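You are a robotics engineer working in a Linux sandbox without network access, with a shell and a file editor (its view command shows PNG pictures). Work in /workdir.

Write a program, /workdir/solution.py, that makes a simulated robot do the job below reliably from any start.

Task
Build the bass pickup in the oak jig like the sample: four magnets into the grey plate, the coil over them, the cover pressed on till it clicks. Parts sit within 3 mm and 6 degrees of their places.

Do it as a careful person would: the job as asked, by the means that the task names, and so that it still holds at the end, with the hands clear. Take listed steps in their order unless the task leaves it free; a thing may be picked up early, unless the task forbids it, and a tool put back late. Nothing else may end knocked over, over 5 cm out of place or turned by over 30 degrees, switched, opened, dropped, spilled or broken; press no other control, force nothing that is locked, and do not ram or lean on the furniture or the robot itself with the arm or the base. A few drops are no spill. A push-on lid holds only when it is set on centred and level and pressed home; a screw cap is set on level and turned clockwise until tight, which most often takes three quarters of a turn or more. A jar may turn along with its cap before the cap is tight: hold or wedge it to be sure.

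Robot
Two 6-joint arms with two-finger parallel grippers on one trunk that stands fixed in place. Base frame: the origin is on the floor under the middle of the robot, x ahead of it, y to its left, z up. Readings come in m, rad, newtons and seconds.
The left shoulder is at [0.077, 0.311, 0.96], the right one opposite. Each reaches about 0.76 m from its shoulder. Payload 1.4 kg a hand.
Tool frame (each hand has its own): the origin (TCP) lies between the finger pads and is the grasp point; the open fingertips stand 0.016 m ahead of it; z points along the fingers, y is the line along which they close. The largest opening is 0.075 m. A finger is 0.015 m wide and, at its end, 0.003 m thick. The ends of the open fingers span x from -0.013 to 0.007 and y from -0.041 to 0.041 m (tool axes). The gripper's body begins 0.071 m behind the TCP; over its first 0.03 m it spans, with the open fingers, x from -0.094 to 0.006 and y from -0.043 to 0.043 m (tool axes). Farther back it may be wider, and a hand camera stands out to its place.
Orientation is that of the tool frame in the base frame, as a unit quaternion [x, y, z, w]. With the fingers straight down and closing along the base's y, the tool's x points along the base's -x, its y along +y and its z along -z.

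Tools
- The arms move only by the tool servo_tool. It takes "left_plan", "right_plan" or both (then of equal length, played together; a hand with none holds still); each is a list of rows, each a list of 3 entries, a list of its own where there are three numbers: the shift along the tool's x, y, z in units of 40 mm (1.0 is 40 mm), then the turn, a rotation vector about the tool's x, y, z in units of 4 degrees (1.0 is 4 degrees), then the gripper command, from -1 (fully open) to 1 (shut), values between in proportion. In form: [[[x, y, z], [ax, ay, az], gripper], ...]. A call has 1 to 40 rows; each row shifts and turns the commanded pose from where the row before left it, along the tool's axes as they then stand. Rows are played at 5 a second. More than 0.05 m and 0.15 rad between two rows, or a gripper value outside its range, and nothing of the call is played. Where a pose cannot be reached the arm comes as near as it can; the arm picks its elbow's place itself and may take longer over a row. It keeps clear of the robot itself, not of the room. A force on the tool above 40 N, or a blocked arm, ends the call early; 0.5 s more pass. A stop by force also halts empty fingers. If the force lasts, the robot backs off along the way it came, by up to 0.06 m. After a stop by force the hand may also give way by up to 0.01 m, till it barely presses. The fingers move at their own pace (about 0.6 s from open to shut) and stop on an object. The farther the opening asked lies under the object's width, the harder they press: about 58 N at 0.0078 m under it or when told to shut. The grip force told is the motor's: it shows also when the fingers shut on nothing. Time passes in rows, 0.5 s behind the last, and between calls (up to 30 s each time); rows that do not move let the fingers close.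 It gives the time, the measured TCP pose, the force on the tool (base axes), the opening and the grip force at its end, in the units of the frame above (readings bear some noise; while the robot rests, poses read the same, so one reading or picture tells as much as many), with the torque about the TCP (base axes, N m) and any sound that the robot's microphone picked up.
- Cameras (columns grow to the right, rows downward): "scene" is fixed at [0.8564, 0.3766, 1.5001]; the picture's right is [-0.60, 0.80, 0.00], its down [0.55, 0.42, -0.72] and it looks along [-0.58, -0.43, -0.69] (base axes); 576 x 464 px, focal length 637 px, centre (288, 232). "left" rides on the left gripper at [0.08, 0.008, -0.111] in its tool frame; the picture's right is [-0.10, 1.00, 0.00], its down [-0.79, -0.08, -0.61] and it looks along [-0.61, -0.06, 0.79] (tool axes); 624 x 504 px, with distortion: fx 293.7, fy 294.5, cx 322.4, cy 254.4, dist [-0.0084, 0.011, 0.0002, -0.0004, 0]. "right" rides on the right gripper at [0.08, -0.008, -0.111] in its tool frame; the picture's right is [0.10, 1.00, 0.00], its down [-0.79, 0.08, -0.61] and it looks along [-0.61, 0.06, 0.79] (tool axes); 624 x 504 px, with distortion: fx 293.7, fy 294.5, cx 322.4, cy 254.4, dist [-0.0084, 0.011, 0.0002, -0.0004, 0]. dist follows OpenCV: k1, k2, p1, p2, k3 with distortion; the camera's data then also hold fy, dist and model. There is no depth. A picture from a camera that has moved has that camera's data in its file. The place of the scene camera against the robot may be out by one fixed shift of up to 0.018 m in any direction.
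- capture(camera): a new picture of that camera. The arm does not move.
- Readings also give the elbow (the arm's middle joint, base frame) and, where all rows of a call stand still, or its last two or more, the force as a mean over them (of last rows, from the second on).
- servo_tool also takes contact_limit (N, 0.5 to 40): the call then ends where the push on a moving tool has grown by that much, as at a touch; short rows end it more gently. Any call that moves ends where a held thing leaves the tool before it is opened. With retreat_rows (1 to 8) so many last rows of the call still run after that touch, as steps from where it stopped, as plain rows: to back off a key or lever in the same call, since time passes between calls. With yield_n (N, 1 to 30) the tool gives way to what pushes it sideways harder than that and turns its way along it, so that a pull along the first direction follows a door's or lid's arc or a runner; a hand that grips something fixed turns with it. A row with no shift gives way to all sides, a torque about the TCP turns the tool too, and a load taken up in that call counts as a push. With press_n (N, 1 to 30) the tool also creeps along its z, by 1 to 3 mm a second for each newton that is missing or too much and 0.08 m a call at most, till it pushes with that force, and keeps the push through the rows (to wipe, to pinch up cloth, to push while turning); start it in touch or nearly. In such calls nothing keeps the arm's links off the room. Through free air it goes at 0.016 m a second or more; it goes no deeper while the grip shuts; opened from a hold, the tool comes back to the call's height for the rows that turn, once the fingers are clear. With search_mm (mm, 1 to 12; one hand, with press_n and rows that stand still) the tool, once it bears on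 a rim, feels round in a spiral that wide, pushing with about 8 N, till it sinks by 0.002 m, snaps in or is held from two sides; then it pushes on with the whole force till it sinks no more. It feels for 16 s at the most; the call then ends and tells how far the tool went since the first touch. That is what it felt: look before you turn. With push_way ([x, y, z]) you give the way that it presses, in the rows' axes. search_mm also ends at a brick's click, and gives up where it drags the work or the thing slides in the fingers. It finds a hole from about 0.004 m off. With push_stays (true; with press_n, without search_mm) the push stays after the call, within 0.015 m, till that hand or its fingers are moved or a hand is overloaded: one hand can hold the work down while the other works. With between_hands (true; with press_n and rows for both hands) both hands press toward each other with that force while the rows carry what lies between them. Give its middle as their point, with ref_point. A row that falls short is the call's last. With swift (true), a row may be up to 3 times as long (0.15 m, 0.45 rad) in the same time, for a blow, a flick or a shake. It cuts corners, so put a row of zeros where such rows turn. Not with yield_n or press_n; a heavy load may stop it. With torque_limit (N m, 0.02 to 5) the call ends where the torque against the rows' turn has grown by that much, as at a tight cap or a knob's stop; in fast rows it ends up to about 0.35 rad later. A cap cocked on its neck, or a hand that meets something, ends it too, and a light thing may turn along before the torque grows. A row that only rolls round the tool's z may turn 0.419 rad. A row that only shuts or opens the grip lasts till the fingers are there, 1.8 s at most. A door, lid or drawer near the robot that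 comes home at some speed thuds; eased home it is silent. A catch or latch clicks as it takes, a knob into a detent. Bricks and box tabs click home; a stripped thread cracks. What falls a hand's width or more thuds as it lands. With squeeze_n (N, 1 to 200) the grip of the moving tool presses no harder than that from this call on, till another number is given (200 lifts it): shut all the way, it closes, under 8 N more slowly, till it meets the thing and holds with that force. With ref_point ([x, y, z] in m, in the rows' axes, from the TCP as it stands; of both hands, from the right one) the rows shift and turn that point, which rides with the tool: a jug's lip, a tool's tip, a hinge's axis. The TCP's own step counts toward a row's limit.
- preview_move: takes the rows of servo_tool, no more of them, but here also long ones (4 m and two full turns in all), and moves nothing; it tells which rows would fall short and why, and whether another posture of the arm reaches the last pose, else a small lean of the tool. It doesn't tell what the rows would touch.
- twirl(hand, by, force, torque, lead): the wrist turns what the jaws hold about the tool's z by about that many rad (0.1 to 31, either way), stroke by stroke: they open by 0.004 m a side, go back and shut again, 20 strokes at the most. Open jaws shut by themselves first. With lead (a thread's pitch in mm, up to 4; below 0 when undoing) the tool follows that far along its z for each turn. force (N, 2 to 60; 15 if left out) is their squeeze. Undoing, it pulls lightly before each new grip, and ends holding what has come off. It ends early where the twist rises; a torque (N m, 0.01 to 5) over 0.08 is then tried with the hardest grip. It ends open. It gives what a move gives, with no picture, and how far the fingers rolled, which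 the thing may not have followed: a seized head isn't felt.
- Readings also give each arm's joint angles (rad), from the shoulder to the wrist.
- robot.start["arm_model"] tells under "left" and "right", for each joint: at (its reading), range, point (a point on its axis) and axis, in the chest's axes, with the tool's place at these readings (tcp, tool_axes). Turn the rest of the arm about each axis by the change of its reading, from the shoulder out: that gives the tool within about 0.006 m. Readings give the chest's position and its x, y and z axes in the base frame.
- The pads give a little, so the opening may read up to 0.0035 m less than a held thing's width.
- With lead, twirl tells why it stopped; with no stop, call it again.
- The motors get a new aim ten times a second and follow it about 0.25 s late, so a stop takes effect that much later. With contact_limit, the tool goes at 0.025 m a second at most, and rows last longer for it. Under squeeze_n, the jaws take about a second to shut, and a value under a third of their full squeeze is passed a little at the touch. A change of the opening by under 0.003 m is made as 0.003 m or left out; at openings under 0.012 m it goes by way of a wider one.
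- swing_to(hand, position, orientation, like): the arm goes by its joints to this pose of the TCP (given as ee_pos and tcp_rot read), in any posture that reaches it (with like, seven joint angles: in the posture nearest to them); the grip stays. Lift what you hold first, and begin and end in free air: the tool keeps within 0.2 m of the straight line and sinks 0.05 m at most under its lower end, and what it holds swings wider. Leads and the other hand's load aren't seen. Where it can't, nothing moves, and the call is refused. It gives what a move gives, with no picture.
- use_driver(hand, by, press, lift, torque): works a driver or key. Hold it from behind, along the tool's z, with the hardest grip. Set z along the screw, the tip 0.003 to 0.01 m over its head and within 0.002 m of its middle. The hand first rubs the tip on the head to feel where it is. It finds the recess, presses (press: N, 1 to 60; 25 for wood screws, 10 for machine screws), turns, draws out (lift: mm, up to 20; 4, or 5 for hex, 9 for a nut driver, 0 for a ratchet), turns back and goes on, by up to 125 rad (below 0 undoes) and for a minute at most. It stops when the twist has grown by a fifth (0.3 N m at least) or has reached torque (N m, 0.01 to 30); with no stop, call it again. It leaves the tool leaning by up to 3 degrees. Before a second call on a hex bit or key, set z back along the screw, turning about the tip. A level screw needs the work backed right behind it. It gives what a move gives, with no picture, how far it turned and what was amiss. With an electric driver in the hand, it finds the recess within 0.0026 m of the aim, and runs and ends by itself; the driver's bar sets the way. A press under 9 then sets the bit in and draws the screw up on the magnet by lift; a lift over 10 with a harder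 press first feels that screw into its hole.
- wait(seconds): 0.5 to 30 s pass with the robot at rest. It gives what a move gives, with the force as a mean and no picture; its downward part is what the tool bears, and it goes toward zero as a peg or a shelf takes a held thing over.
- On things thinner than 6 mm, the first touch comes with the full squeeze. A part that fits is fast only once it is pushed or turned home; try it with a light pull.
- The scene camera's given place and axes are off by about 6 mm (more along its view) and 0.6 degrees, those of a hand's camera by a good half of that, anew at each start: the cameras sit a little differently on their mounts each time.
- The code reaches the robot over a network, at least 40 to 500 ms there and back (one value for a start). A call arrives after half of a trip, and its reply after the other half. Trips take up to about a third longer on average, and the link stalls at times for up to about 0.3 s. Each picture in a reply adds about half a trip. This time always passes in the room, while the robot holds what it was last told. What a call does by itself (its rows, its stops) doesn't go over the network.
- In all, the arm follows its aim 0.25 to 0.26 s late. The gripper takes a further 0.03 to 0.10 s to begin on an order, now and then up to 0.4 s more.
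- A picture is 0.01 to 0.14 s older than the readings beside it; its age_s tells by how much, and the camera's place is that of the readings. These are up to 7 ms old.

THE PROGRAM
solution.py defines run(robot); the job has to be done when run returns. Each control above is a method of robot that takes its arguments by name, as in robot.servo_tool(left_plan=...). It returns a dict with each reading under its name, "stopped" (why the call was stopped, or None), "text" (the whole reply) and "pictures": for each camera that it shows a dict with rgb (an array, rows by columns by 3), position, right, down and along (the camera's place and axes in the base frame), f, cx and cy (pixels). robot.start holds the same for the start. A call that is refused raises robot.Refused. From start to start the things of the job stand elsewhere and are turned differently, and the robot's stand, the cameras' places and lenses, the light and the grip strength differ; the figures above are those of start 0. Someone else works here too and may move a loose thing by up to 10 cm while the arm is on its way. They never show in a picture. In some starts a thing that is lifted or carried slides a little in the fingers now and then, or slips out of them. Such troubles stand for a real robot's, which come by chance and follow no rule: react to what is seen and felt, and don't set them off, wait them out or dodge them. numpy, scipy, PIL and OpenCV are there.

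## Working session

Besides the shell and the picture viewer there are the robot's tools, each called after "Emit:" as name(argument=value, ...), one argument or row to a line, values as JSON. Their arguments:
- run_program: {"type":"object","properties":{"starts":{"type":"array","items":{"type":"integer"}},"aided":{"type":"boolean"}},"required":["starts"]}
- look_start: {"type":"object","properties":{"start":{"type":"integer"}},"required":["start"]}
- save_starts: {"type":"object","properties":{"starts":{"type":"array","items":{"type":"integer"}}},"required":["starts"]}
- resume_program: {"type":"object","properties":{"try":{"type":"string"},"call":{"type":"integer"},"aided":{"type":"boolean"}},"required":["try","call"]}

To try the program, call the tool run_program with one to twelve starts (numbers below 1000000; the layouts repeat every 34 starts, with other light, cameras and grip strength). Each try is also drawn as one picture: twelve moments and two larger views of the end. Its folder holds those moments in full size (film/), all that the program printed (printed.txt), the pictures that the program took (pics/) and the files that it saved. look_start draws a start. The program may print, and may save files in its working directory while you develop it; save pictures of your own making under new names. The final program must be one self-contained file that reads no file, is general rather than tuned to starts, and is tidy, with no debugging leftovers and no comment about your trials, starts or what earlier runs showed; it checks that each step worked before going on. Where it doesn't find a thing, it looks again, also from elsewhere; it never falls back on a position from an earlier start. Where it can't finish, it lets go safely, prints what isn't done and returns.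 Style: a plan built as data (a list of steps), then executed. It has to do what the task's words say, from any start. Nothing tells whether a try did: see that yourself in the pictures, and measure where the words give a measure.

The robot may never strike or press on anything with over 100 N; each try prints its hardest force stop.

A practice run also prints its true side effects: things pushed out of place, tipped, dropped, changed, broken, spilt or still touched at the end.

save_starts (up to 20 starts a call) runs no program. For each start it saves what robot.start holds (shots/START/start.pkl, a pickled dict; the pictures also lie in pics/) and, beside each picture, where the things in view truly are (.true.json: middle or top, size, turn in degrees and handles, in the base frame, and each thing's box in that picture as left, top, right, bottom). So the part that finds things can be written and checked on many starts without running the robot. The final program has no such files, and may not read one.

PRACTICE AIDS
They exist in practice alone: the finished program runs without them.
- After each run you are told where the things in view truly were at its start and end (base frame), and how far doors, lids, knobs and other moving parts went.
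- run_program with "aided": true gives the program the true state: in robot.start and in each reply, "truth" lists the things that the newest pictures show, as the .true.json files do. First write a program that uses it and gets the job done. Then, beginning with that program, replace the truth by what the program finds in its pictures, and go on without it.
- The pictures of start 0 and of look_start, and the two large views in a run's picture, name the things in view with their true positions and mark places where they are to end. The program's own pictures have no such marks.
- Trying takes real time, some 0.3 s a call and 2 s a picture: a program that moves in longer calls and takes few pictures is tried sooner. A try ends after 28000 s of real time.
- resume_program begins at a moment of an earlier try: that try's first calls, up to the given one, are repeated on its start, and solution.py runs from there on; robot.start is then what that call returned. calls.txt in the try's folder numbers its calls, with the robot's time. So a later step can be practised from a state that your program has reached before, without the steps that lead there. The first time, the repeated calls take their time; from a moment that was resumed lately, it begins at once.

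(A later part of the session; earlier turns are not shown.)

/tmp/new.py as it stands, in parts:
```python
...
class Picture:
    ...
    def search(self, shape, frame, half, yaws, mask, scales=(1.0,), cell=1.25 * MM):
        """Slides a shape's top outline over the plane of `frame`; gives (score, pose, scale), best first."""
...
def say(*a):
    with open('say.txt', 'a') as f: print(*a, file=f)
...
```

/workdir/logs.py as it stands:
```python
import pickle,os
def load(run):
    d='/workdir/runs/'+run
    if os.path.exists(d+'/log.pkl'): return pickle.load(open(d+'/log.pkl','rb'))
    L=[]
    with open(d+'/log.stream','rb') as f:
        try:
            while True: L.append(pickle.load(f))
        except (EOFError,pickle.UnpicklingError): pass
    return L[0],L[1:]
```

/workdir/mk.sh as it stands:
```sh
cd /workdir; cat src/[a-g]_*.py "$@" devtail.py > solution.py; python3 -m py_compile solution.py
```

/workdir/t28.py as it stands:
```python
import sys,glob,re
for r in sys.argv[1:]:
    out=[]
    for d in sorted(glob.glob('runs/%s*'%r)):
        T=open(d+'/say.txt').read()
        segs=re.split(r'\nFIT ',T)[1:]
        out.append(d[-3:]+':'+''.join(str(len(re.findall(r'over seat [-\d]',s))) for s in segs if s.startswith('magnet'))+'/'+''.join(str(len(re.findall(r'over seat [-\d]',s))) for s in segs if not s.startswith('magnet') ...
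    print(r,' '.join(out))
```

Emit:
run_program(
  starts=[316,317,318,319,320,321,322,323],
  aided=false,
)

```text
start 316: the program ran to its end; ended at 803 s after 499 calls; force stops 0; side effects: none; picture: runs/041_start316/film.png
truly, at the start (base frame, m): copper coil middle [0.496, -0.058, 0.806], turned -82.0 degrees; rod magnet middle [0.491, -0.13, 0.81], turned 52.0 degrees; rod magnet middle [0.513, 0.151, 0.81], turned -5.0 degrees; rod magnet middle [0.482, 0.011, 0.81], turned 166.0 degrees; rod magnet middle [0.542, 0.184, 0.81], turned 116.0 degrees; black pickup cover middle [0.46, 0.128, 0.808], turned -97.0 degrees; grey bobbin plate middle [0.585, -0.05, 0.817], turned -90.0 degrees; mounted sample pickup middle [0.58, -0.2, 0.814], turned -90.0 degrees
truly, at the end (base frame, m): copper coil middle [0.585, -0.05, 0.827], turned -90.0 degrees; rod magnet middle [0.585, -0.04, 0.826], turned 120.0 degrees; rod magnet middle [0.586, -0.06, 0.826], turned 16.0 degrees; rod magnet middle [0.586, -0.022, 0.826], turned 135.0 degrees; rod magnet middle [0.586, -0.078, 0.826], turned 165.0 degrees; black pickup cover middle [0.585, -0.05, 0.829], turned -89.0 degrees
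truly, parts that move: ink pad lid turns from 0 (shut) to 115 (open) degrees: -0 at the start, -0 to -0 on the way, -0 at the end

start 317: the program ran to its end; ended at 697 s after 363 calls; force stops 0; side effects: none; picture: runs/041_start317/film.png
truly, at the start (base frame, m): copper coil middle [0.361, -0.045, 0.806], turned -68.0 degrees; rod magnet middle [0.466, 0.167, 0.81], turned 126.0 degrees; rod magnet middle [0.37, 0.103, 0.81], turned 46.0 degrees; rod magnet middle [0.321, 0.122, 0.81], turned 81.0 degrees; rod magnet middle [0.406, -0.213, 0.81], turned -103.0 degrees; black pickup cover middle [0.352, -0.225, 0.808], turned 95.0 degrees; grey bobbin plate middle [0.485, -0.1, 0.817], turned -90.0 degrees; mounted sample pickup middle [0.48, -0.25, 0.814], turned -90.0 degrees; ink pad lid middle [0.585, -0.165, 0.814], turned to -0.0 degrees (shut 0.0, open 115.0); black ink pad middle [0.587, -0.165, 0.806], turned -90.0 degrees; rubber stamp middle [0.6, -0.06, 0.839], turned -90.0 degrees
truly, at the end (base frame, m): copper coil middle [0.486, -0.099, 0.827], turned -90.0 degrees; rod magnet middle [0.486, -0.128, 0.826], turned 157.0 degrees; rod magnet middle [0.485, -0.109, 0.826], turned 168.0 degrees; rod magnet middle [0.485, -0.09, 0.826], turned -159.0 degrees; rod magnet middle [0.485, -0.072, 0.826], turned -63.0 degrees; black pickup cover middle [0.485, -0.1, 0.829], turned 90.0 degrees; mounted sample pickup middle [0.48, -0.25, 0.814], turned -90.0 degrees
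truly, parts that move: ink pad lid turns from 0 (shut) to 115 (open) degrees: -0 at the start, -0 to -0 on the way, -0 at the end; control plate volume knob turns from 0 (shut) to 300 (open) degrees: 0 at the start, 0 to 0 on the way, 0 at the end; control plate tone knob turns from 0 (shut) to 300 (open) degrees: 0 at the start, 0 to 0 on the way, 0 at the end

start 318: the program ran to its end; ended at 701 s after 440 calls; force stops 0; side effects: none; picture: runs/041_start318/film.png
truly, at the start (base frame, m): copper coil middle [0.415, -0.199, 0.806], turned 61.0 degrees; rod magnet middle [0.472, 0.011, 0.81], turned -140.0 degrees; rod magnet middle [0.441, -0.102, 0.81], turned -175.0 degrees; rod magnet middle [0.462, -0.043, 0.81], turned -125.0 degrees; rod magnet middle [0.471, 0.063, 0.81], turned 156.0 degrees; black pickup cover middle [0.521, 0.112, 0.808], turned -170.0 degrees; mounted sample pickup middle [0.53, -0.2, 0.814], turned -90.0 degrees; grey bobbin plate middle [0.535, -0.05, 0.817], turned -90.0 degrees; ink pad lid middle [0.635, -0.115, 0.814], turned to -0.0 degrees (shut 0.0, open 115.0); black ink pad middle [0.637, -0.115, 0.806], turned -90.0 degrees
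truly, at the end (base frame, m): copper coil middle [0.535, -0.048, 0.827], turned 90.0 degrees; rod magnet middle [0.535, -0.059, 0.826], turned -18.0 degrees; rod magnet middle [0.535, -0.04, 0.826], turned -37.0 degrees; rod magnet middle [0.535, -0.021, 0.826], turned -95.0 degrees; rod magnet middle [0.535, -0.078, 0.826], turned -141.0 degrees; black pickup cover middle [0.535, -0.05, 0.829], turned -90.0 degrees
truly, parts that move: ink pad lid turns from 0 (shut) to 115 (open) degrees: -0 at the start, -0 to -0 on the way, -0 at the end

start 319: the program ran to its end; ended at 554 s after 346 calls; force stops 0; side effects: none; picture: runs/041_start319/film.png
truly, at the start (base frame, m): copper coil middle [0.394, -0.102, 0.806], turned -118.0 degrees; rod magnet middle [0.374, -0.023, 0.81], turned -64.0 degrees; rod magnet middle [0.44, 0.001, 0.81], turned 58.0 degrees; rod magnet middle [0.393, -0.19, 0.81], turned 10.0 degrees; rod magnet middle [0.495, -0.013, 0.81], turned -159.0 degrees; black pickup cover middle [0.384, 0.072, 0.808], turned 23.0 degrees; grey bobbin plate middle [0.485, -0.1, 0.817], turned -90.0 degrees; mounted sample pickup middle [0.48, -0.25, 0.814], turned -90.0 degrees; ink pad lid middle [0.585, -0.165, 0.814], turned to -0.0 degrees (shut 0.0, open 115.0); black ink pad middle [0.587, -0.165, 0.806], turned -90.0 degrees; rubber stamp middle [0.6, -0.06, 0.839], turned -90.0 degrees
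truly, at the end (base frame, m): copper coil middle [0.486, -0.098, 0.827], turned -89.0 degrees; rod magnet middle [0.485, -0.09, 0.826], turned -97.0 degrees; rod magnet middle [0.485, -0.109, 0.826], turned -158.0 degrees; rod magnet middle [0.485, -0.071, 0.826], turned 51.0 degrees; rod magnet middle [0.485, -0.128, 0.826], turned -24.0 degrees; black pickup cover middle [0.485, -0.1, 0.829], turned 90.0 degrees; mounted sample pickup middle [0.48, -0.25, 0.814], turned -90.0 degrees
truly, parts that move: ink pad lid turns from 0 (shut) to 115 (open) degrees: -0 at the start, -0 to -0 on the way, -0 at the end

start 320: the program ran to its end; ended at 665 s after 377 calls; force stops 0; side effects: none; picture: runs/041_start320/film.png
truly, at the start (base frame, m): copper coil middle [0.466, 0.069, 0.806], turned -87.0 degrees; rod magnet middle [0.359, -0.181, 0.81], turned 135.0 degrees; rod magnet middle [0.356, 0.041, 0.81], turned 11.0 degrees; rod magnet middle [0.336, -0.151, 0.81], turned -104.0 degrees; rod magnet middle [0.397, -0.051, 0.81], turned 72.0 degrees; black pickup cover middle [0.364, 0.158, 0.808], turned -44.0 degrees; grey bobbin plate middle [0.485, -0.1, 0.817], turned -90.0 degrees; mounted sample pickup middle [0.48, -0.25, 0.814], turned -90.0 degrees; ink pad lid middle [0.585, -0.165, 0.814], turned to -0.0 degrees (shut 0.0, open 115.0); black ink pad middle [0.587, -0.165, 0.806], turned -90.0 degrees; rubber stamp middle [0.6, -0.06, 0.839], turned -90.0 degrees
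truly, at the end (base frame, m): copper coil middle [0.485, -0.099, 0.827], turned -90.0 degrees; rod magnet middle [0.486, -0.109, 0.826], turned -16.0 degrees; rod magnet middle [0.486, -0.128, 0.826], turned 138.0 degrees; rod magnet middle [0.486, -0.09, 0.826], turned 106.0 degrees; rod magnet middle [0.486, -0.071, 0.826], turned 76.0 degrees; black pickup cover middle [0.485, -0.1, 0.829], turned 90.0 degrees; mounted sample pickup middle [0.48, -0.25, 0.814], turned -90.0 degrees
truly, parts that move: ink pad lid turns from 0 (shut) to 115 (open) degrees: -0 at the start, -0 to -0 on the way, -0 at the end; control plate volume knob turns from 0 (shut) to 300 (open) degrees: 0 at the start, 0 to 0 on the way, 0 at the end

start 321: the program ran to its end; ended at 826 s after 455 calls; force stops 0; side effects: none; picture: runs/041_start321/film.png
truly, at the start (base frame, m): copper coil middle [0.498, 0.3, 0.806], turned 28.0 degrees; rod magnet middle [0.43, 0.196, 0.81], turned -28.0 degrees; rod magnet middle [0.439, -0.056, 0.81], turned -123.0 degrees; rod magnet middle [0.546, 0.17, 0.81], turned -124.0 degrees; rod magnet middle [0.49, 0.135, 0.81], turned 164.0 degrees; black pickup cover middle [0.464, 0.063, 0.808], turned -84.0 degrees; mounted sample pickup middle [0.53, -0.1, 0.814], turned -90.0 degrees; mahogany offcut middle [0.73, -0.14, 0.822], turned -90.0 degrees; ink pad lid middle [0.635, -0.015, 0.814], turned to -0.0 degrees (shut 0.0, open 115.0); black ink pad middle [0.637, -0.015, 0.806], turned -90.0 degrees; grey bobbin plate middle [0.535, 0.05, 0.817], turned -90.0 degrees
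truly, at the end (base frame, m): copper coil middle [0.535, 0.048, 0.827], turned -89.0 degrees; rod magnet middle [0.536, 0.059, 0.826], turned -38.0 degrees; rod magnet middle [0.536, 0.04, 0.826], turned 151.0 degrees; rod magnet middle [0.536, 0.078, 0.826], turned -134.0 degrees; rod magnet middle [0.535, 0.021, 0.826], turned 105.0 degrees; black pickup cover middle [0.536, 0.05, 0.829], turned -89.0 degrees
truly, parts that move: ink pad lid turns from 0 (shut) to 115 (open) degrees: -0 at the start, -0 to -0 on the way, -0 at the end
the cover is not centred on the magnets

start 322: the program ran to its end; ended at 632 s after 372 calls; force stops 0; side effects: none; picture: runs/041_start322/film.png
truly, at the start (base frame, m): copper coil middle [0.421, -0.126, 0.806], turned 94.0 degrees; rod magnet middle [0.372, -0.06, 0.81], turned 121.0 degrees; rod magnet middle [0.376, -0.132, 0.81], turned -92.0 degrees; rod magnet middle [0.396, 0.114, 0.81], turned 177.0 degrees; rod magnet middle [0.423, -0.222, 0.81], turned -59.0 degrees; black pickup cover middle [0.471, 0.08, 0.808], turned 27.0 degrees; mounted sample pickup middle [0.48, -0.25, 0.814], turned -90.0 degrees; grey bobbin plate middle [0.485, -0.1, 0.817], turned -90.0 degrees; ink pad lid middle [0.585, -0.165, 0.814], turned to -0.0 degrees (shut 0.0, open 115.0); black ink pad middle [0.587, -0.165, 0.806], turned -90.0 degrees; rubber stamp middle [0.6, -0.06, 0.839], turned -90.0 degrees; white index card middle [0.63, 0.26, 0.8], turned -90.0 degrees; mahogany offcut middle [0.68, -0.29, 0.822], turned -90.0 degrees
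truly, at the end (base frame, m): copper coil middle [0.485, -0.099, 0.827], turned 90.0 degrees; rod magnet middle [0.485, -0.071, 0.826], turned -51.0 degrees; rod magnet middle [0.485, -0.09, 0.826], turned 80.0 degrees; rod magnet middle [0.485, -0.109, 0.826], turned 119.0 degrees; black pickup cover middle [0.485, -0.1, 0.829], turned 90.0 degrees; mounted sample pickup middle [0.48, -0.25, 0.814], turned -90.0 degrees
truly, parts that move: ink pad lid turns from 0 (shut) to 115 (open) degrees: -0 at the start, -0 to -0 on the way, -0 at the end; control plate volume knob turns from 0 (shut) to 300 (open) degrees: 0 at the start, 0 to 0 on the way, 0 at the end

start 323: the program ran to its end; ended at 727 s after 340 calls; force stops 0; side effects: none; picture: runs/041_start323/film.png
truly, at the start (base frame, m): copper coil middle [0.448, 0.169, 0.806], turned -119.0 degrees; rod magnet middle [0.497, 0.023, 0.81], turned 171.0 degrees; rod magnet middle [0.353, -0.036, 0.81], turned -2.0 degrees; rod magnet middle [0.355, -0.004, 0.81], turned 77.0 degrees; rod magnet middle [0.396, -0.044, 0.81], turned 119.0 degrees; black pickup cover middle [0.328, -0.148, 0.808], turned 151.0 degrees; grey bobbin plate middle [0.435, 0.0, 0.817], turned -90.0 degrees; rubber stamp middle [0.55, 0.04, 0.839], turned -90.0 degrees; ink pad lid middle [0.535, -0.065, 0.814], turned to -0.0 degrees (shut 0.0, open 115.0); black ink pad middle [0.537, -0.065, 0.806], turned -90.0 degrees; maple finish sample middle [0.62, 0.22, 0.806], turned -86.0 degrees; mounted sample pickup middle [0.43, -0.15, 0.814], turned -90.0 degrees; white index card middle [0.58, 0.36, 0.8], turned -90.0 degrees
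truly, at the end (base frame, m): copper coil middle [0.433, -0.002, 0.827], turned 90.0 degrees; rod magnet middle [0.434, -0.01, 0.826], turned 80.0 degrees; rod magnet middle [0.434, 0.028, 0.826], turned 12.0 degrees; rod magnet middle [0.434, 0.009, 0.826], turned 68.0 degrees; rod magnet middle [0.434, -0.029, 0.826], turned 28.0 degrees; black pickup cover middle [0.435, 0.0, 0.829], turned 90.0 degrees; mounted sample pickup middle [0.43, -0.15, 0.814], turned -90.0 degrees
truly, parts that move: ink pad lid turns from 0 (shut) to 115 (open) degrees: -0 at the start, -0 to -0 on the way, -0 at the end; control plate volume knob turns from 0 (shut) to 300 (open) degrees: 0 at the start, 0 to 0 on the way, 0 at the end
the cover is no longer where it was
```

```bash
cd /workdir && cat > t40.py <<'E'
import sys,glob,numpy as np
from logs import load
for pre in sys.argv[1:]:
  for d in sorted(glob.glob('runs/%s_*'%pre)):
    run=d.split('/')[-1]
    try: st,L=load(run)
    except Exception as e: print(run,e); continue
    P0=None;last={}
    for x in L:
        r=x[2]
        if isinstance(r,dict):
            for t in r.get('truth',[]):
                if t['name']=='grey bobbin plate' and P0 is None: P0=np.array(t['centre'])
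                if t['name'] in('grey bobbin plate','copper coil','black pickup cover'): last[t['name']]=t
                if t['name']=='rod magnet' and P0 is not None and t['centre'][2]<0.828 and t['centre'][2]>0.824:
                    last['m%d'%round((t['centre'][1]-P0[1])/0.019+1.5)]=t
    f=lambda n:(np.array(last[n]['centre'])-P0)[:2]*1000
    m=np.mean([f(k) for k in last if k[0]=='m'],0)
    print(run[-3:],'plate',f('grey bobbin plate').round(1),'mag',m.round(1),'coil',f('copper coil').round(1),round(np.linalg.norm(f('copper coil')),1),'cover',f('black pickup cover').round(1))
    del L,st
E
python3 t40.py 036 037 040; cat start0/pics/000_scene.json | head -30; ls shots | head -3
```

```text
244 plate [ 1. -1.] mag [ 0.3 -0.8] coil [ 0. -2.] 2.0 cover [ 1. -1.]
245 plate [0. 0.] mag [0.5 0.3] coil [ 0. -1.] 1.0 cover [0. 0.]
246 plate [0. 0.] mag [1.  0.5] coil [1. 1.] 1.4 cover [0. 0.]
247 plate [0. 0.] mag [ 0.3 -0.5] coil [ 0. -2.] 2.0 cover [0. 0.]
248 plate [0. 0.] mag [0.3 0.5] coil [0. 1.] 1.0 cover [0. 0.]
249 plate [0. 0.] mag [0.  0.5] coil [0. 1.] 1.0 cover [0. 0.]
275 plate [0. 0.] mag [1.  0.5] coil [1. 2.] 2.2 cover [0. 0.]
277 plate [0. 0.] mag [0.  0.5] coil [0. 2.] 2.0 cover [0. 0.]
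300 plate [0. 0.] mag [0.  0.5] coil [0. 1.] 1.0 cover [0. 0.]
301 plate [ 1. -1.] mag [ 0.5 -1. ] coil [ 1. -1.] 1.4 cover [ 1. -1.]
302 plate [0. 0.] mag [0.  0.5] coil [0. 1.] 1.0 cover [0. 0.]
303 plate [0. 0.] mag [0.  0.5] coil [0. 0.] 0.0 cover [0. 0.]
304 plate [0. 0.] mag [0.  0.5] coil [-46.   2.] 46.0 cover [-52. 178.]
305 plate [0. 0.] mag [0.  0.3] coil [0. 1.] 1.0 cover [0. 0.]
306 plate [0. 0.] mag [0.8 0.2] coil [0. 2.] 2.0 cover [0. 0.]
307 plate [0. 0.] mag [0.5 0.5] coil [1. 1.] 1.4 cover [0. 0.]
308 plate [0. 0.] mag [0.8 0.5] coil [1. 0.] 1.0 cover [0. 0.]
309 plate [0. 0.] mag [0.  0.5] coil [0. 2.] 2.0 cover [0. 0.]
310 plate [0. 0.] mag [0.8 0.5] coil [1. 0.] 1.0 cover [0. 0.]
311 plate [0. 0.] mag [0.  0.5] coil [0. 2.] 2.0 cover [0. 0.]
312 plate [ 1. -1.] mag [ 0.5 -0.8] coil [ 1. -2.] 2.2 cover [ 1. -1.]
313 plate [0. 0.] mag [0.  0.5] coil [0. 2.] 2.0 cover [0. 0.]
314 plate [0. 0.] mag [0.3 0.5] coil [1. 2.] 2.2 cover [0. 0.]
315 plate [0. 0.] mag [ 1.  -0.8] coil [ 1. -2.] 2.2 cover [0. 0.]
{"position": [0.8564, 0.3766, 1.5001], "right": [-0.6006, 0.7995, 0.0], "down": [0.5539, 0.4161, -0.7212], "along": [-0.5766, -0.4332, -0.6927], "f": 637.4, "cx": 288.0, "cy": 232.0, "age_s": 0.047}0
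1
10
```

View /workdir/runs/041_start323/film.png

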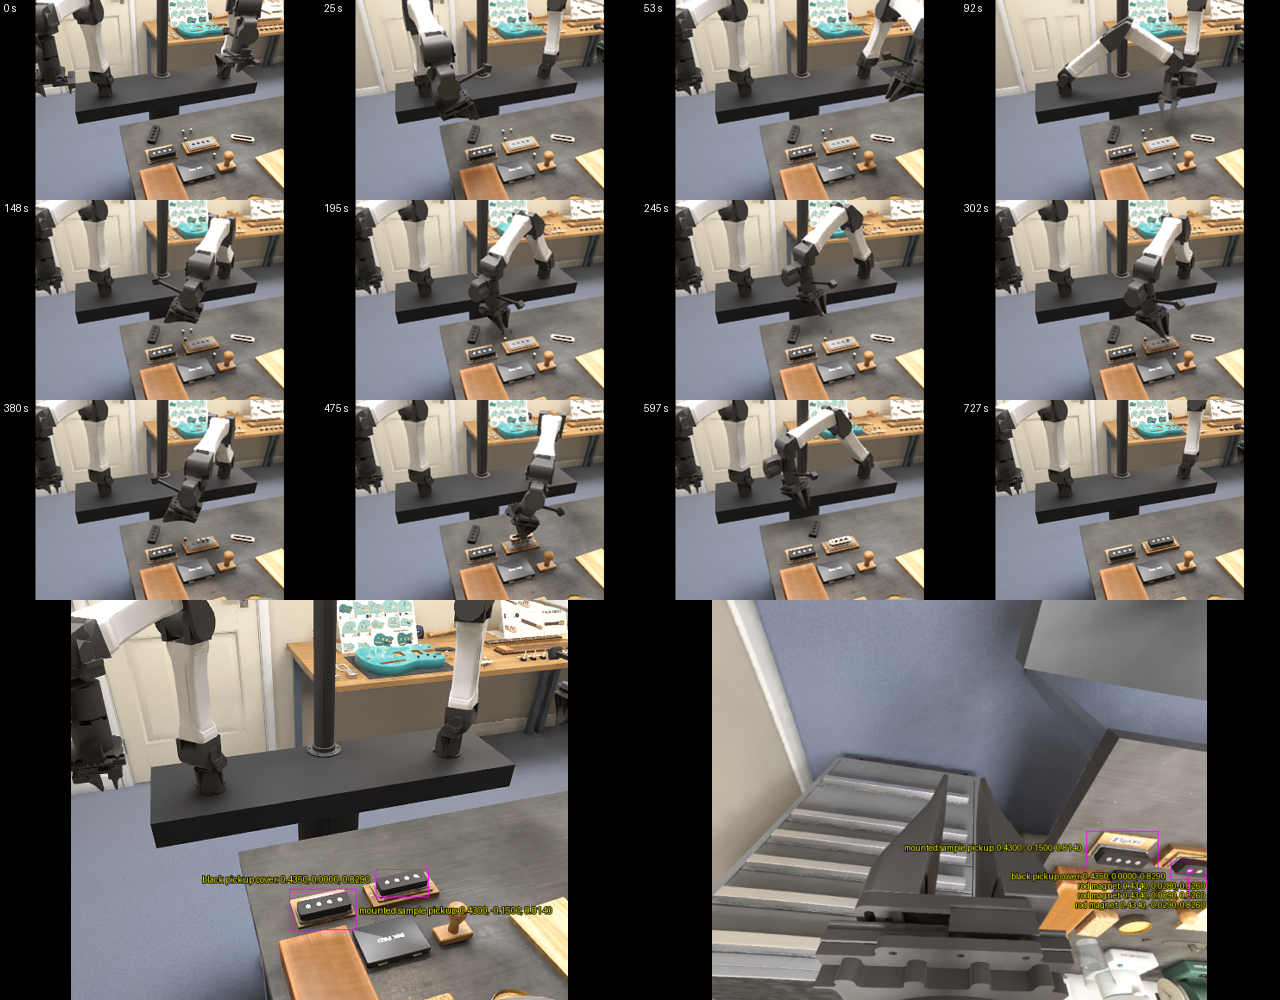

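```bash
cd /workdir && cat > t41.py <<'E'
import sys,glob,re,numpy as np
for pre in sys.argv[1:]:
  for d in sorted(glob.glob('runs/%s_*'%pre)):
    out=[];stage='';P=None;last=None
    for l in open(d+'/say.txt'):
        if l.startswith('FIT c'): stage=l.split()[1]; out.append('|%s%s'%(stage[:3],l.split('lean ')[1].split()[0]))
        if l.startswith('STEP press'): stage='press';out.append('|press')
        m=re.search(r'plate \[(-?\d+), (-?\d+), (\d+)\]',l)
        if m and P is None: P=np.array(m.groups(),int)
        m=re.search(r'TRUE.*coil \[(-?\d+), (-?\d+), (\d+)\]',l)
        if m and P is not None:
            c=np.array(m.groups(),int)-P
            if c[2]<12 and c[2]>8 and abs(c[0])<6 and abs(c[1])<6:
                s='%d,%d'%(c[0],c[1])
                if s!=last: out.append(s)
                last=s
        m=re.search(r'fitted coil \w+ \[ *(\S+) +(\S+)',l)
        if m: out.append('(%.1f)'%float(m.group(1)))
    print(d[-3:],' '.join(out))
E
python3 t41.py 037 040
```

```text
300 |coi-10 0,0 (0.1) |cov5 -1,1 (0.1) |press
301 |coi-20 1,0 (0.3) |cov-20 0,-1 (0.3) |press
302 |coi-40 -1,1 (1.6) |cov35 -2,2 -1,1 (1.6) |press
303 |coi0 -1,0 (0.2) |cov-20 (0.1) |press
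304 |coi10
305 |coi-5 0,1 (0.8) |cov-20 0,2 (0.8) |press 1,2 |cov-15 -2,1 -1,0 (0.8) |press
306 |coi-35 0,2 (1.5) |cov-40 0,1 (1.5) |press
307 |coi0 0,1 (1.0) |cov0 1,1 (1.0) |press
308 |coi-40 |coi-40 0,-2 (-1.5) |cov-40 1,-2 0,0 (-1.5) |press
309 |coi30 |coi20 0,1 -1,1 (1.1) |cov-40 -2,2 -2,1 (1.2) |press
310 |coi-20 1,0 (-0.6) |cov0 (-0.7) |press
311 |coi5 -1,1 (1.2) |cov-20 0,2 (1.2) |press
312 |coi30 1,-2 1,-1 (-1.5) |cov30 1,-2 (-1.5) |press
313 |coi-35 |coi-35 1,1 (1.1) |cov-40 0,2 0,1 -1,1 0,1 -1,1 |cov-40 0,2 (1.2) |press
314 |coi-40 0,0 1,0 (0.2) |cov-40 0,2 1,2 (0.3) |press
315 |coi-35 0,-2 (-1.7) |cov30 (-1.6) |press
```

```bash
cd /workdir && sh mk.sh && cp solution.py old/sol_042.py && cat rpt.sh
```

```text
#!/bin/sh
# short report of a batch: rpt.sh 027
cd /workdir
for d in runs/$1_start*; do
  echo "== $d $(grep -c '^   #' $d/say.txt) calls; $(grep -c 'REJECTED' $d/say.txt) rejected; snap $(grep -c 'heard: snap' $d/say.txt); pecks $(grep -c '  over seat [-0-9]' $d/say.txt)"
  grep "^FIT\|cover off\|^relay\|^TROUBLE\|Error\|^press option" $d/say.txt | sed 's/np.float64//g' | cut -c1-${2:-110}
  grep "  press " $d/say.txt | tail -1
done
```

Emit:
run_program(
  starts=[324,325,326,327,328,329,330,331],
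  aided=true,
)

```text
start 324: the program ran to its end; ended at 732 s after 379 calls; force stops 0; side effects: none; picture: runs/042_start324/film.png
truly, at the start (base frame, m): copper coil middle [0.472, 0.182, 0.806], turned -83.0 degrees; rod magnet middle [0.45, -0.054, 0.81], turned -29.0 degrees; rod magnet middle [0.504, 0.106, 0.81], turned -156.0 degrees; rod magnet middle [0.495, -0.054, 0.81], turned 174.0 degrees; rod magnet middle [0.494, -0.099, 0.81], turned 129.0 degrees; black pickup cover middle [0.491, -0.266, 0.808], turned 125.0 degrees; mounted sample pickup middle [0.58, -0.25, 0.814], turned -90.0 degrees
truly, at the end (base frame, m): copper coil middle [0.585, -0.098, 0.827], turned 90.0 degrees; rod magnet middle [0.586, -0.09, 0.826], turned 44.0 degrees; rod magnet middle [0.585, -0.128, 0.826], turned -127.0 degrees; rod magnet middle [0.586, -0.071, 0.826], turned -165.0 degrees; rod magnet middle [0.585, -0.109, 0.826], turned -160.0 degrees; black pickup cover middle [0.585, -0.1, 0.829], turned -90.0 degrees
truly, parts that move: ink pad lid turns from 0 (shut) to 115 (open) degrees: -0 at the start, -0 to -0 on the way, -0 at the end

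start 325: the program ran to its end; ended at 644 s after 331 calls; force stops 0; side effects: none; picture: runs/042_start325/film.png
truly, at the start (base frame, m): copper coil middle [0.471, 0.108, 0.806], turned -102.0 degrees; rod magnet middle [0.482, -0.026, 0.81], turned 161.0 degrees; rod magnet middle [0.401, -0.03, 0.81], turned 174.0 degrees; rod magnet middle [0.434, 0.025, 0.81], turned 127.0 degrees; rod magnet middle [0.392, -0.102, 0.81], turned 75.0 degrees; black pickup cover middle [0.345, -0.155, 0.808], turned -80.0 degrees; grey bobbin plate middle [0.485, -0.1, 0.817], turned -90.0 degrees; mounted sample pickup middle [0.48, -0.25, 0.814], turned -90.0 degrees; ink pad lid middle [0.585, -0.165, 0.814], turned to -0.0 degrees (shut 0.0, open 115.0); black ink pad middle [0.587, -0.165, 0.806], turned -90.0 degrees; rubber stamp middle [0.6, -0.06, 0.839], turned -90.0 degrees
truly, at the end (base frame, m): copper coil middle [0.484, -0.099, 0.827], turned -90.0 degrees; rod magnet middle [0.484, -0.072, 0.826], turned 153.0 degrees; rod magnet middle [0.484, -0.109, 0.826], turned -135.0 degrees; rod magnet middle [0.484, -0.091, 0.826], turned 179.0 degrees; rod magnet middle [0.485, -0.128, 0.826], turned 79.0 degrees; black pickup cover middle [0.485, -0.1, 0.829], turned -90.0 degrees; mounted sample pickup middle [0.48, -0.25, 0.814], turned -90.0 degrees
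truly, parts that move: ink pad lid turns from 0 (shut) to 115 (open) degrees: -0 at the start, -0 to -0 on the way, -0 at the end; control plate volume knob turns from 0 (shut) to 300 (open) degrees: 0 at the start, 0 to 0 on the way, 0 at the end; control plate tone knob turns from 0 (shut) to 300 (open) degrees: 0 at the start, 0 to 0 on the way, 0 at the end

start 326: the program ran to its end; ended at 536 s after 325 calls; force stops 0; side effects: none; picture: runs/042_start326/film.png
truly, at the start (base frame, m): copper coil middle [0.5, -0.058, 0.806], turned 70.0 degrees; rod magnet middle [0.418, 0.06, 0.81], turned -41.0 degrees; rod magnet middle [0.507, 0.139, 0.81], turned 88.0 degrees; rod magnet middle [0.498, 0.058, 0.81], turned -79.0 degrees; rod magnet middle [0.436, -0.196, 0.81], turned -30.0 degrees; black pickup cover middle [0.416, -0.043, 0.808], turned -91.0 degrees; grey bobbin plate middle [0.585, -0.1, 0.817], turned -90.0 degrees; mounted sample pickup middle [0.58, -0.25, 0.814], turned -90.0 degrees; ink pad lid middle [0.685, -0.165, 0.814], turned to -0.0 degrees (shut 0.0, open 115.0)
truly, at the end (base frame, m): copper coil middle [0.585, -0.1, 0.827], turned 90.0 degrees; rod magnet middle [0.586, -0.109, 0.826], turned -80.0 degrees; rod magnet middle [0.585, -0.128, 0.826], turned 111.0 degrees; rod magnet middle [0.585, -0.09, 0.826], turned -17.0 degrees; rod magnet middle [0.585, -0.071, 0.826], turned -9.0 degrees; black pickup cover middle [0.585, -0.1, 0.829], turned -90.0 degrees
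truly, parts that move: ink pad lid turns from 0 (shut) to 115 (open) degrees: -0 at the start, -0 to -0 on the way, -0 at the end

start 327: the program ran to its end; ended at 766 s after 494 calls; force stops 0; side effects: none; picture: runs/042_start327/film.png
truly, at the start (base frame, m): copper coil middle [0.493, 0.121, 0.806], turned 142.0 degrees; rod magnet middle [0.497, 0.045, 0.81], turned 133.0 degrees; rod magnet middle [0.44, 0.234, 0.81], turned 60.0 degrees; rod magnet middle [0.516, 0.19, 0.81], turned -169.0 degrees; rod magnet middle [0.548, 0.258, 0.81], turned -139.0 degrees; black pickup cover middle [0.473, -0.057, 0.808], turned 99.0 degrees; mounted sample pickup middle [0.58, -0.1, 0.814], turned -90.0 degrees; grey bobbin plate middle [0.585, 0.05, 0.817], turned -90.0 degrees; ink pad lid middle [0.685, -0.015, 0.814], turned to -0.0 degrees (shut 0.0, open 115.0); black ink pad middle [0.687, -0.015, 0.806], turned -90.0 degrees; mahogany offcut middle [0.78, -0.14, 0.822], turned -90.0 degrees
truly, at the end (base frame, m): copper coil middle [0.585, 0.05, 0.827], turned 90.0 degrees; rod magnet middle [0.586, 0.022, 0.826], turned 105.0 degrees; rod magnet middle [0.585, 0.06, 0.826], turned -16.0 degrees; rod magnet middle [0.586, 0.041, 0.826], turned 125.0 degrees; rod magnet middle [0.585, 0.079, 0.826], turned 156.0 degrees; black pickup cover middle [0.585, 0.05, 0.829], turned 90.0 degrees
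truly, parts that move: ink pad lid turns from 0 (shut) to 115 (open) degrees: -0 at the start, -0 to -0 on the way, -0 at the end

start 328: the program ran to its end; ended at 654 s after 352 calls; force stops 0; side effects: none; picture: runs/042_start328/film.png
truly, at the start (base frame, m): copper coil middle [0.51, -0.007, 0.806], turned 12.0 degrees; rod magnet middle [0.35, 0.06, 0.81], turned 37.0 degrees; rod magnet middle [0.311, -0.141, 0.81], turned -138.0 degrees; rod magnet middle [0.402, -0.278, 0.81], turned -45.0 degrees; rod magnet middle [0.309, -0.089, 0.81], turned 80.0 degrees; black pickup cover middle [0.349, -0.218, 0.808], turned 70.0 degrees; mounted sample pickup middle [0.48, -0.3, 0.814], turned -90.0 degrees; grey bobbin plate middle [0.485, -0.15, 0.817], turned -90.0 degrees; ink pad lid middle [0.585, -0.215, 0.814], turned to -0.0 degrees (shut 0.0, open 115.0); black ink pad middle [0.587, -0.215, 0.806], turned -90.0 degrees; rubber stamp middle [0.6, -0.11, 0.839], turned -90.0 degrees; white index card middle [0.63, 0.21, 0.8], turned -90.0 degrees; mahogany offcut middle [0.68, -0.34, 0.822], turned -90.0 degrees
truly, at the end (base frame, m): copper coil middle [0.484, -0.148, 0.827], turned 90.0 degrees; rod magnet middle [0.484, -0.122, 0.826], turned -175.0 degrees; rod magnet middle [0.485, -0.178, 0.826], turned 41.0 degrees; rod magnet middle [0.485, -0.159, 0.826], turned -28.0 degrees; rod magnet middle [0.484, -0.14, 0.826], turned 69.0 degrees; black pickup cover middle [0.485, -0.15, 0.829], turned -90.0 degrees; mounted sample pickup middle [0.48, -0.3, 0.814], turned -90.0 degrees
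truly, parts that move: ink pad lid turns from 0 (shut) to 115 (open) degrees: -0 at the start, -0 to -0 on the way, -0 at the end; control plate volume knob turns from 0 (shut) to 300 (open) degrees: 0 at the start, 0 to 0 on the way, 0 at the end

start 329: the program ran to its end; ended at 661 s after 406 calls; force stops 0; side effects: none; picture: runs/042_start329/film.png
truly, at the start (base frame, m): copper coil middle [0.517, 0.081, 0.806], turned 29.0 degrees; rod magnet middle [0.452, -0.054, 0.81], turned -65.0 degrees; rod magnet middle [0.467, -0.201, 0.81], turned 150.0 degrees; rod magnet middle [0.531, -0.053, 0.81], turned -61.0 degrees; rod magnet middle [0.473, -0.083, 0.81], turned 50.0 degrees; black pickup cover middle [0.401, -0.096, 0.808], turned 93.0 degrees; grey bobbin plate middle [0.585, -0.15, 0.817], turned -90.0 degrees; mounted sample pickup middle [0.58, -0.3, 0.814], turned -90.0 degrees; ink pad lid middle [0.685, -0.215, 0.814], turned to -0.0 degrees (shut 0.0, open 115.0); black ink pad middle [0.687, -0.215, 0.806], turned -90.0 degrees
truly, at the end (base frame, m): copper coil middle [0.585, -0.148, 0.827], turned 90.0 degrees; rod magnet middle [0.585, -0.159, 0.826], turned -95.0 degrees; rod magnet middle [0.585, -0.14, 0.826], turned -71.0 degrees; rod magnet middle [0.585, -0.178, 0.826], turned 64.0 degrees; rod magnet middle [0.585, -0.121, 0.826], turned 73.0 degrees; black pickup cover middle [0.585, -0.15, 0.829], turned -90.0 degrees; mounted sample pickup middle [0.58, -0.3, 0.814], turned -90.0 degrees
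truly, parts that move: ink pad lid turns from 0 (shut) to 115 (open) degrees: -0 at the start, -0 to -0 on the way, -0 at the end

start 330: the program ran to its end; ended at 666 s after 417 calls; force stops 0; side effects: none; picture: runs/042_start330/film.png
truly, at the start (base frame, m): copper coil middle [0.468, 0.144, 0.806], turned 168.0 degrees; rod magnet middle [0.399, -0.04, 0.81], turned -100.0 degrees; rod magnet middle [0.46, -0.054, 0.81], turned 179.0 degrees; rod magnet middle [0.441, 0.023, 0.81], turned -35.0 degrees; rod magnet middle [0.479, -0.115, 0.81], turned -157.0 degrees; black pickup cover middle [0.432, -0.212, 0.808], turned 111.0 degrees; grey bobbin plate middle [0.535, -0.1, 0.817], turned -90.0 degrees; mounted sample pickup middle [0.53, -0.25, 0.814], turned -90.0 degrees; ink pad lid middle [0.635, -0.165, 0.814], turned to -0.0 degrees (shut 0.0, open 115.0); black ink pad middle [0.637, -0.165, 0.806], turned -90.0 degrees; rubber stamp middle [0.65, -0.06, 0.839], turned -90.0 degrees
truly, at the end (base frame, m): copper coil middle [0.536, -0.1, 0.827], turned -90.0 degrees; rod magnet middle [0.535, -0.071, 0.826], turned -127.0 degrees; rod magnet middle [0.535, -0.109, 0.826], turned -35.0 degrees; rod magnet middle [0.536, -0.128, 0.826], turned 107.0 degrees; rod magnet middle [0.535, -0.09, 0.826], turned -7.0 degrees; black pickup cover middle [0.535, -0.1, 0.829], turned -91.0 degrees; mounted sample pickup middle [0.53, -0.25, 0.814], turned -90.0 degrees
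truly, parts that move: ink pad lid turns from 0 (shut) to 115 (open) degrees: -0 at the start, -0 to -0 on the way, -0 at the end

start 331: the program ran to its end; ended at 491 s after 304 calls; force stops 0; side effects: none; picture: runs/042_start331/film.png
truly, at the start (base frame, m): copper coil middle [0.46, 0.208, 0.806], turned 66.0 degrees; rod magnet middle [0.321, 0.274, 0.81], turned -36.0 degrees; rod magnet middle [0.331, 0.074, 0.81], turned 145.0 degrees; rod magnet middle [0.398, 0.116, 0.81], turned 113.0 degrees; rod magnet middle [0.371, 0.074, 0.81], turned 26.0 degrees; black pickup cover middle [0.349, 0.221, 0.808], turned 21.0 degrees; mounted sample pickup middle [0.43, -0.1, 0.814], turned -90.0 degrees; mahogany offcut middle [0.63, -0.14, 0.822], turned -90.0 degrees; grey bobbin plate middle [0.435, 0.05, 0.817], turned -90.0 degrees; ink pad lid middle [0.535, -0.015, 0.814], turned to -0.0 degrees (shut 0.0, open 115.0); black ink pad middle [0.537, -0.015, 0.806], turned -90.0 degrees; rubber stamp middle [0.55, 0.09, 0.839], turned -90.0 degrees; maple finish sample middle [0.62, 0.27, 0.806], turned -86.0 degrees; white index card middle [0.58, 0.41, 0.8], turned -90.0 degrees; sanding block middle [0.71, -0.01, 0.815], turned 0.0 degrees
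truly, at the end (base frame, m): copper coil middle [0.435, 0.048, 0.827], turned 89.0 degrees; rod magnet middle [0.435, 0.04, 0.826], turned -141.0 degrees; rod magnet middle [0.435, 0.078, 0.826], turned 141.0 degrees; rod magnet middle [0.434, 0.021, 0.826], turned 51.0 degrees; rod magnet middle [0.435, 0.059, 0.826], turned 39.0 degrees; black pickup cover middle [0.435, 0.05, 0.829], turned -91.0 degrees
truly, parts that move: ink pad lid turns from 0 (shut) to 115 (open) degrees: -0 at the start, -0 to -0 on the way, -0 at the end
```

```bash
cd /workdir && cat > rp2.sh <<'E'
#!/bin/sh
cd /workdir
for d in runs/$1_start*; do
  echo "${d##*start}: snap $(grep -c 'heard: snap' $d/say.txt) maxcost $(grep '^FIT' $d/say.txt | sed 's/.*cost //' | cut -d' ' -f1 | sort -g | tail -1) relay $(grep -c '^relay' $d/say.txt) off $(grep 'cover off' $d/say.txt | awk '{printf "%.1f ",$3}') press $(grep '  press ' $d/say.txt | tail -1 | cut -d' ' -f4) $(grep '^TROUBLE\|Error' $d/say.txt | cut -c9- | tr '\n' ';')"
done
python3 t28.py $1
E
chmod +x rp2.sh; ./rp2.sh 042
```

```text
324: snap 1 maxcost 1.66 relay 1 off 0.7  press 23 
325: snap 1 maxcost 2.31 relay 0 off 0.7  press 23 
326: snap 1 maxcost 2.66 relay 0 off 0.4  press 23 
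327: snap 1 maxcost 3.44 relay 1 off 0.9  press 23 
328: snap 1 maxcost 0.27 relay 0 off 2.3 0.6 0.6  press 23 
329: snap 1 maxcost 1.93 relay 0 off 0.6  press 23 
330: snap 1 maxcost 1.07 relay 0 off 0.4  press 23 
331: snap 1 maxcost 0.42 relay 0 off 0.4  press 23 
042 324:1112/11 325:1111/11 326:1121/11 327:3121/13 328:2111/111 329:1223/12 330:2123/22 331:1111/11
```

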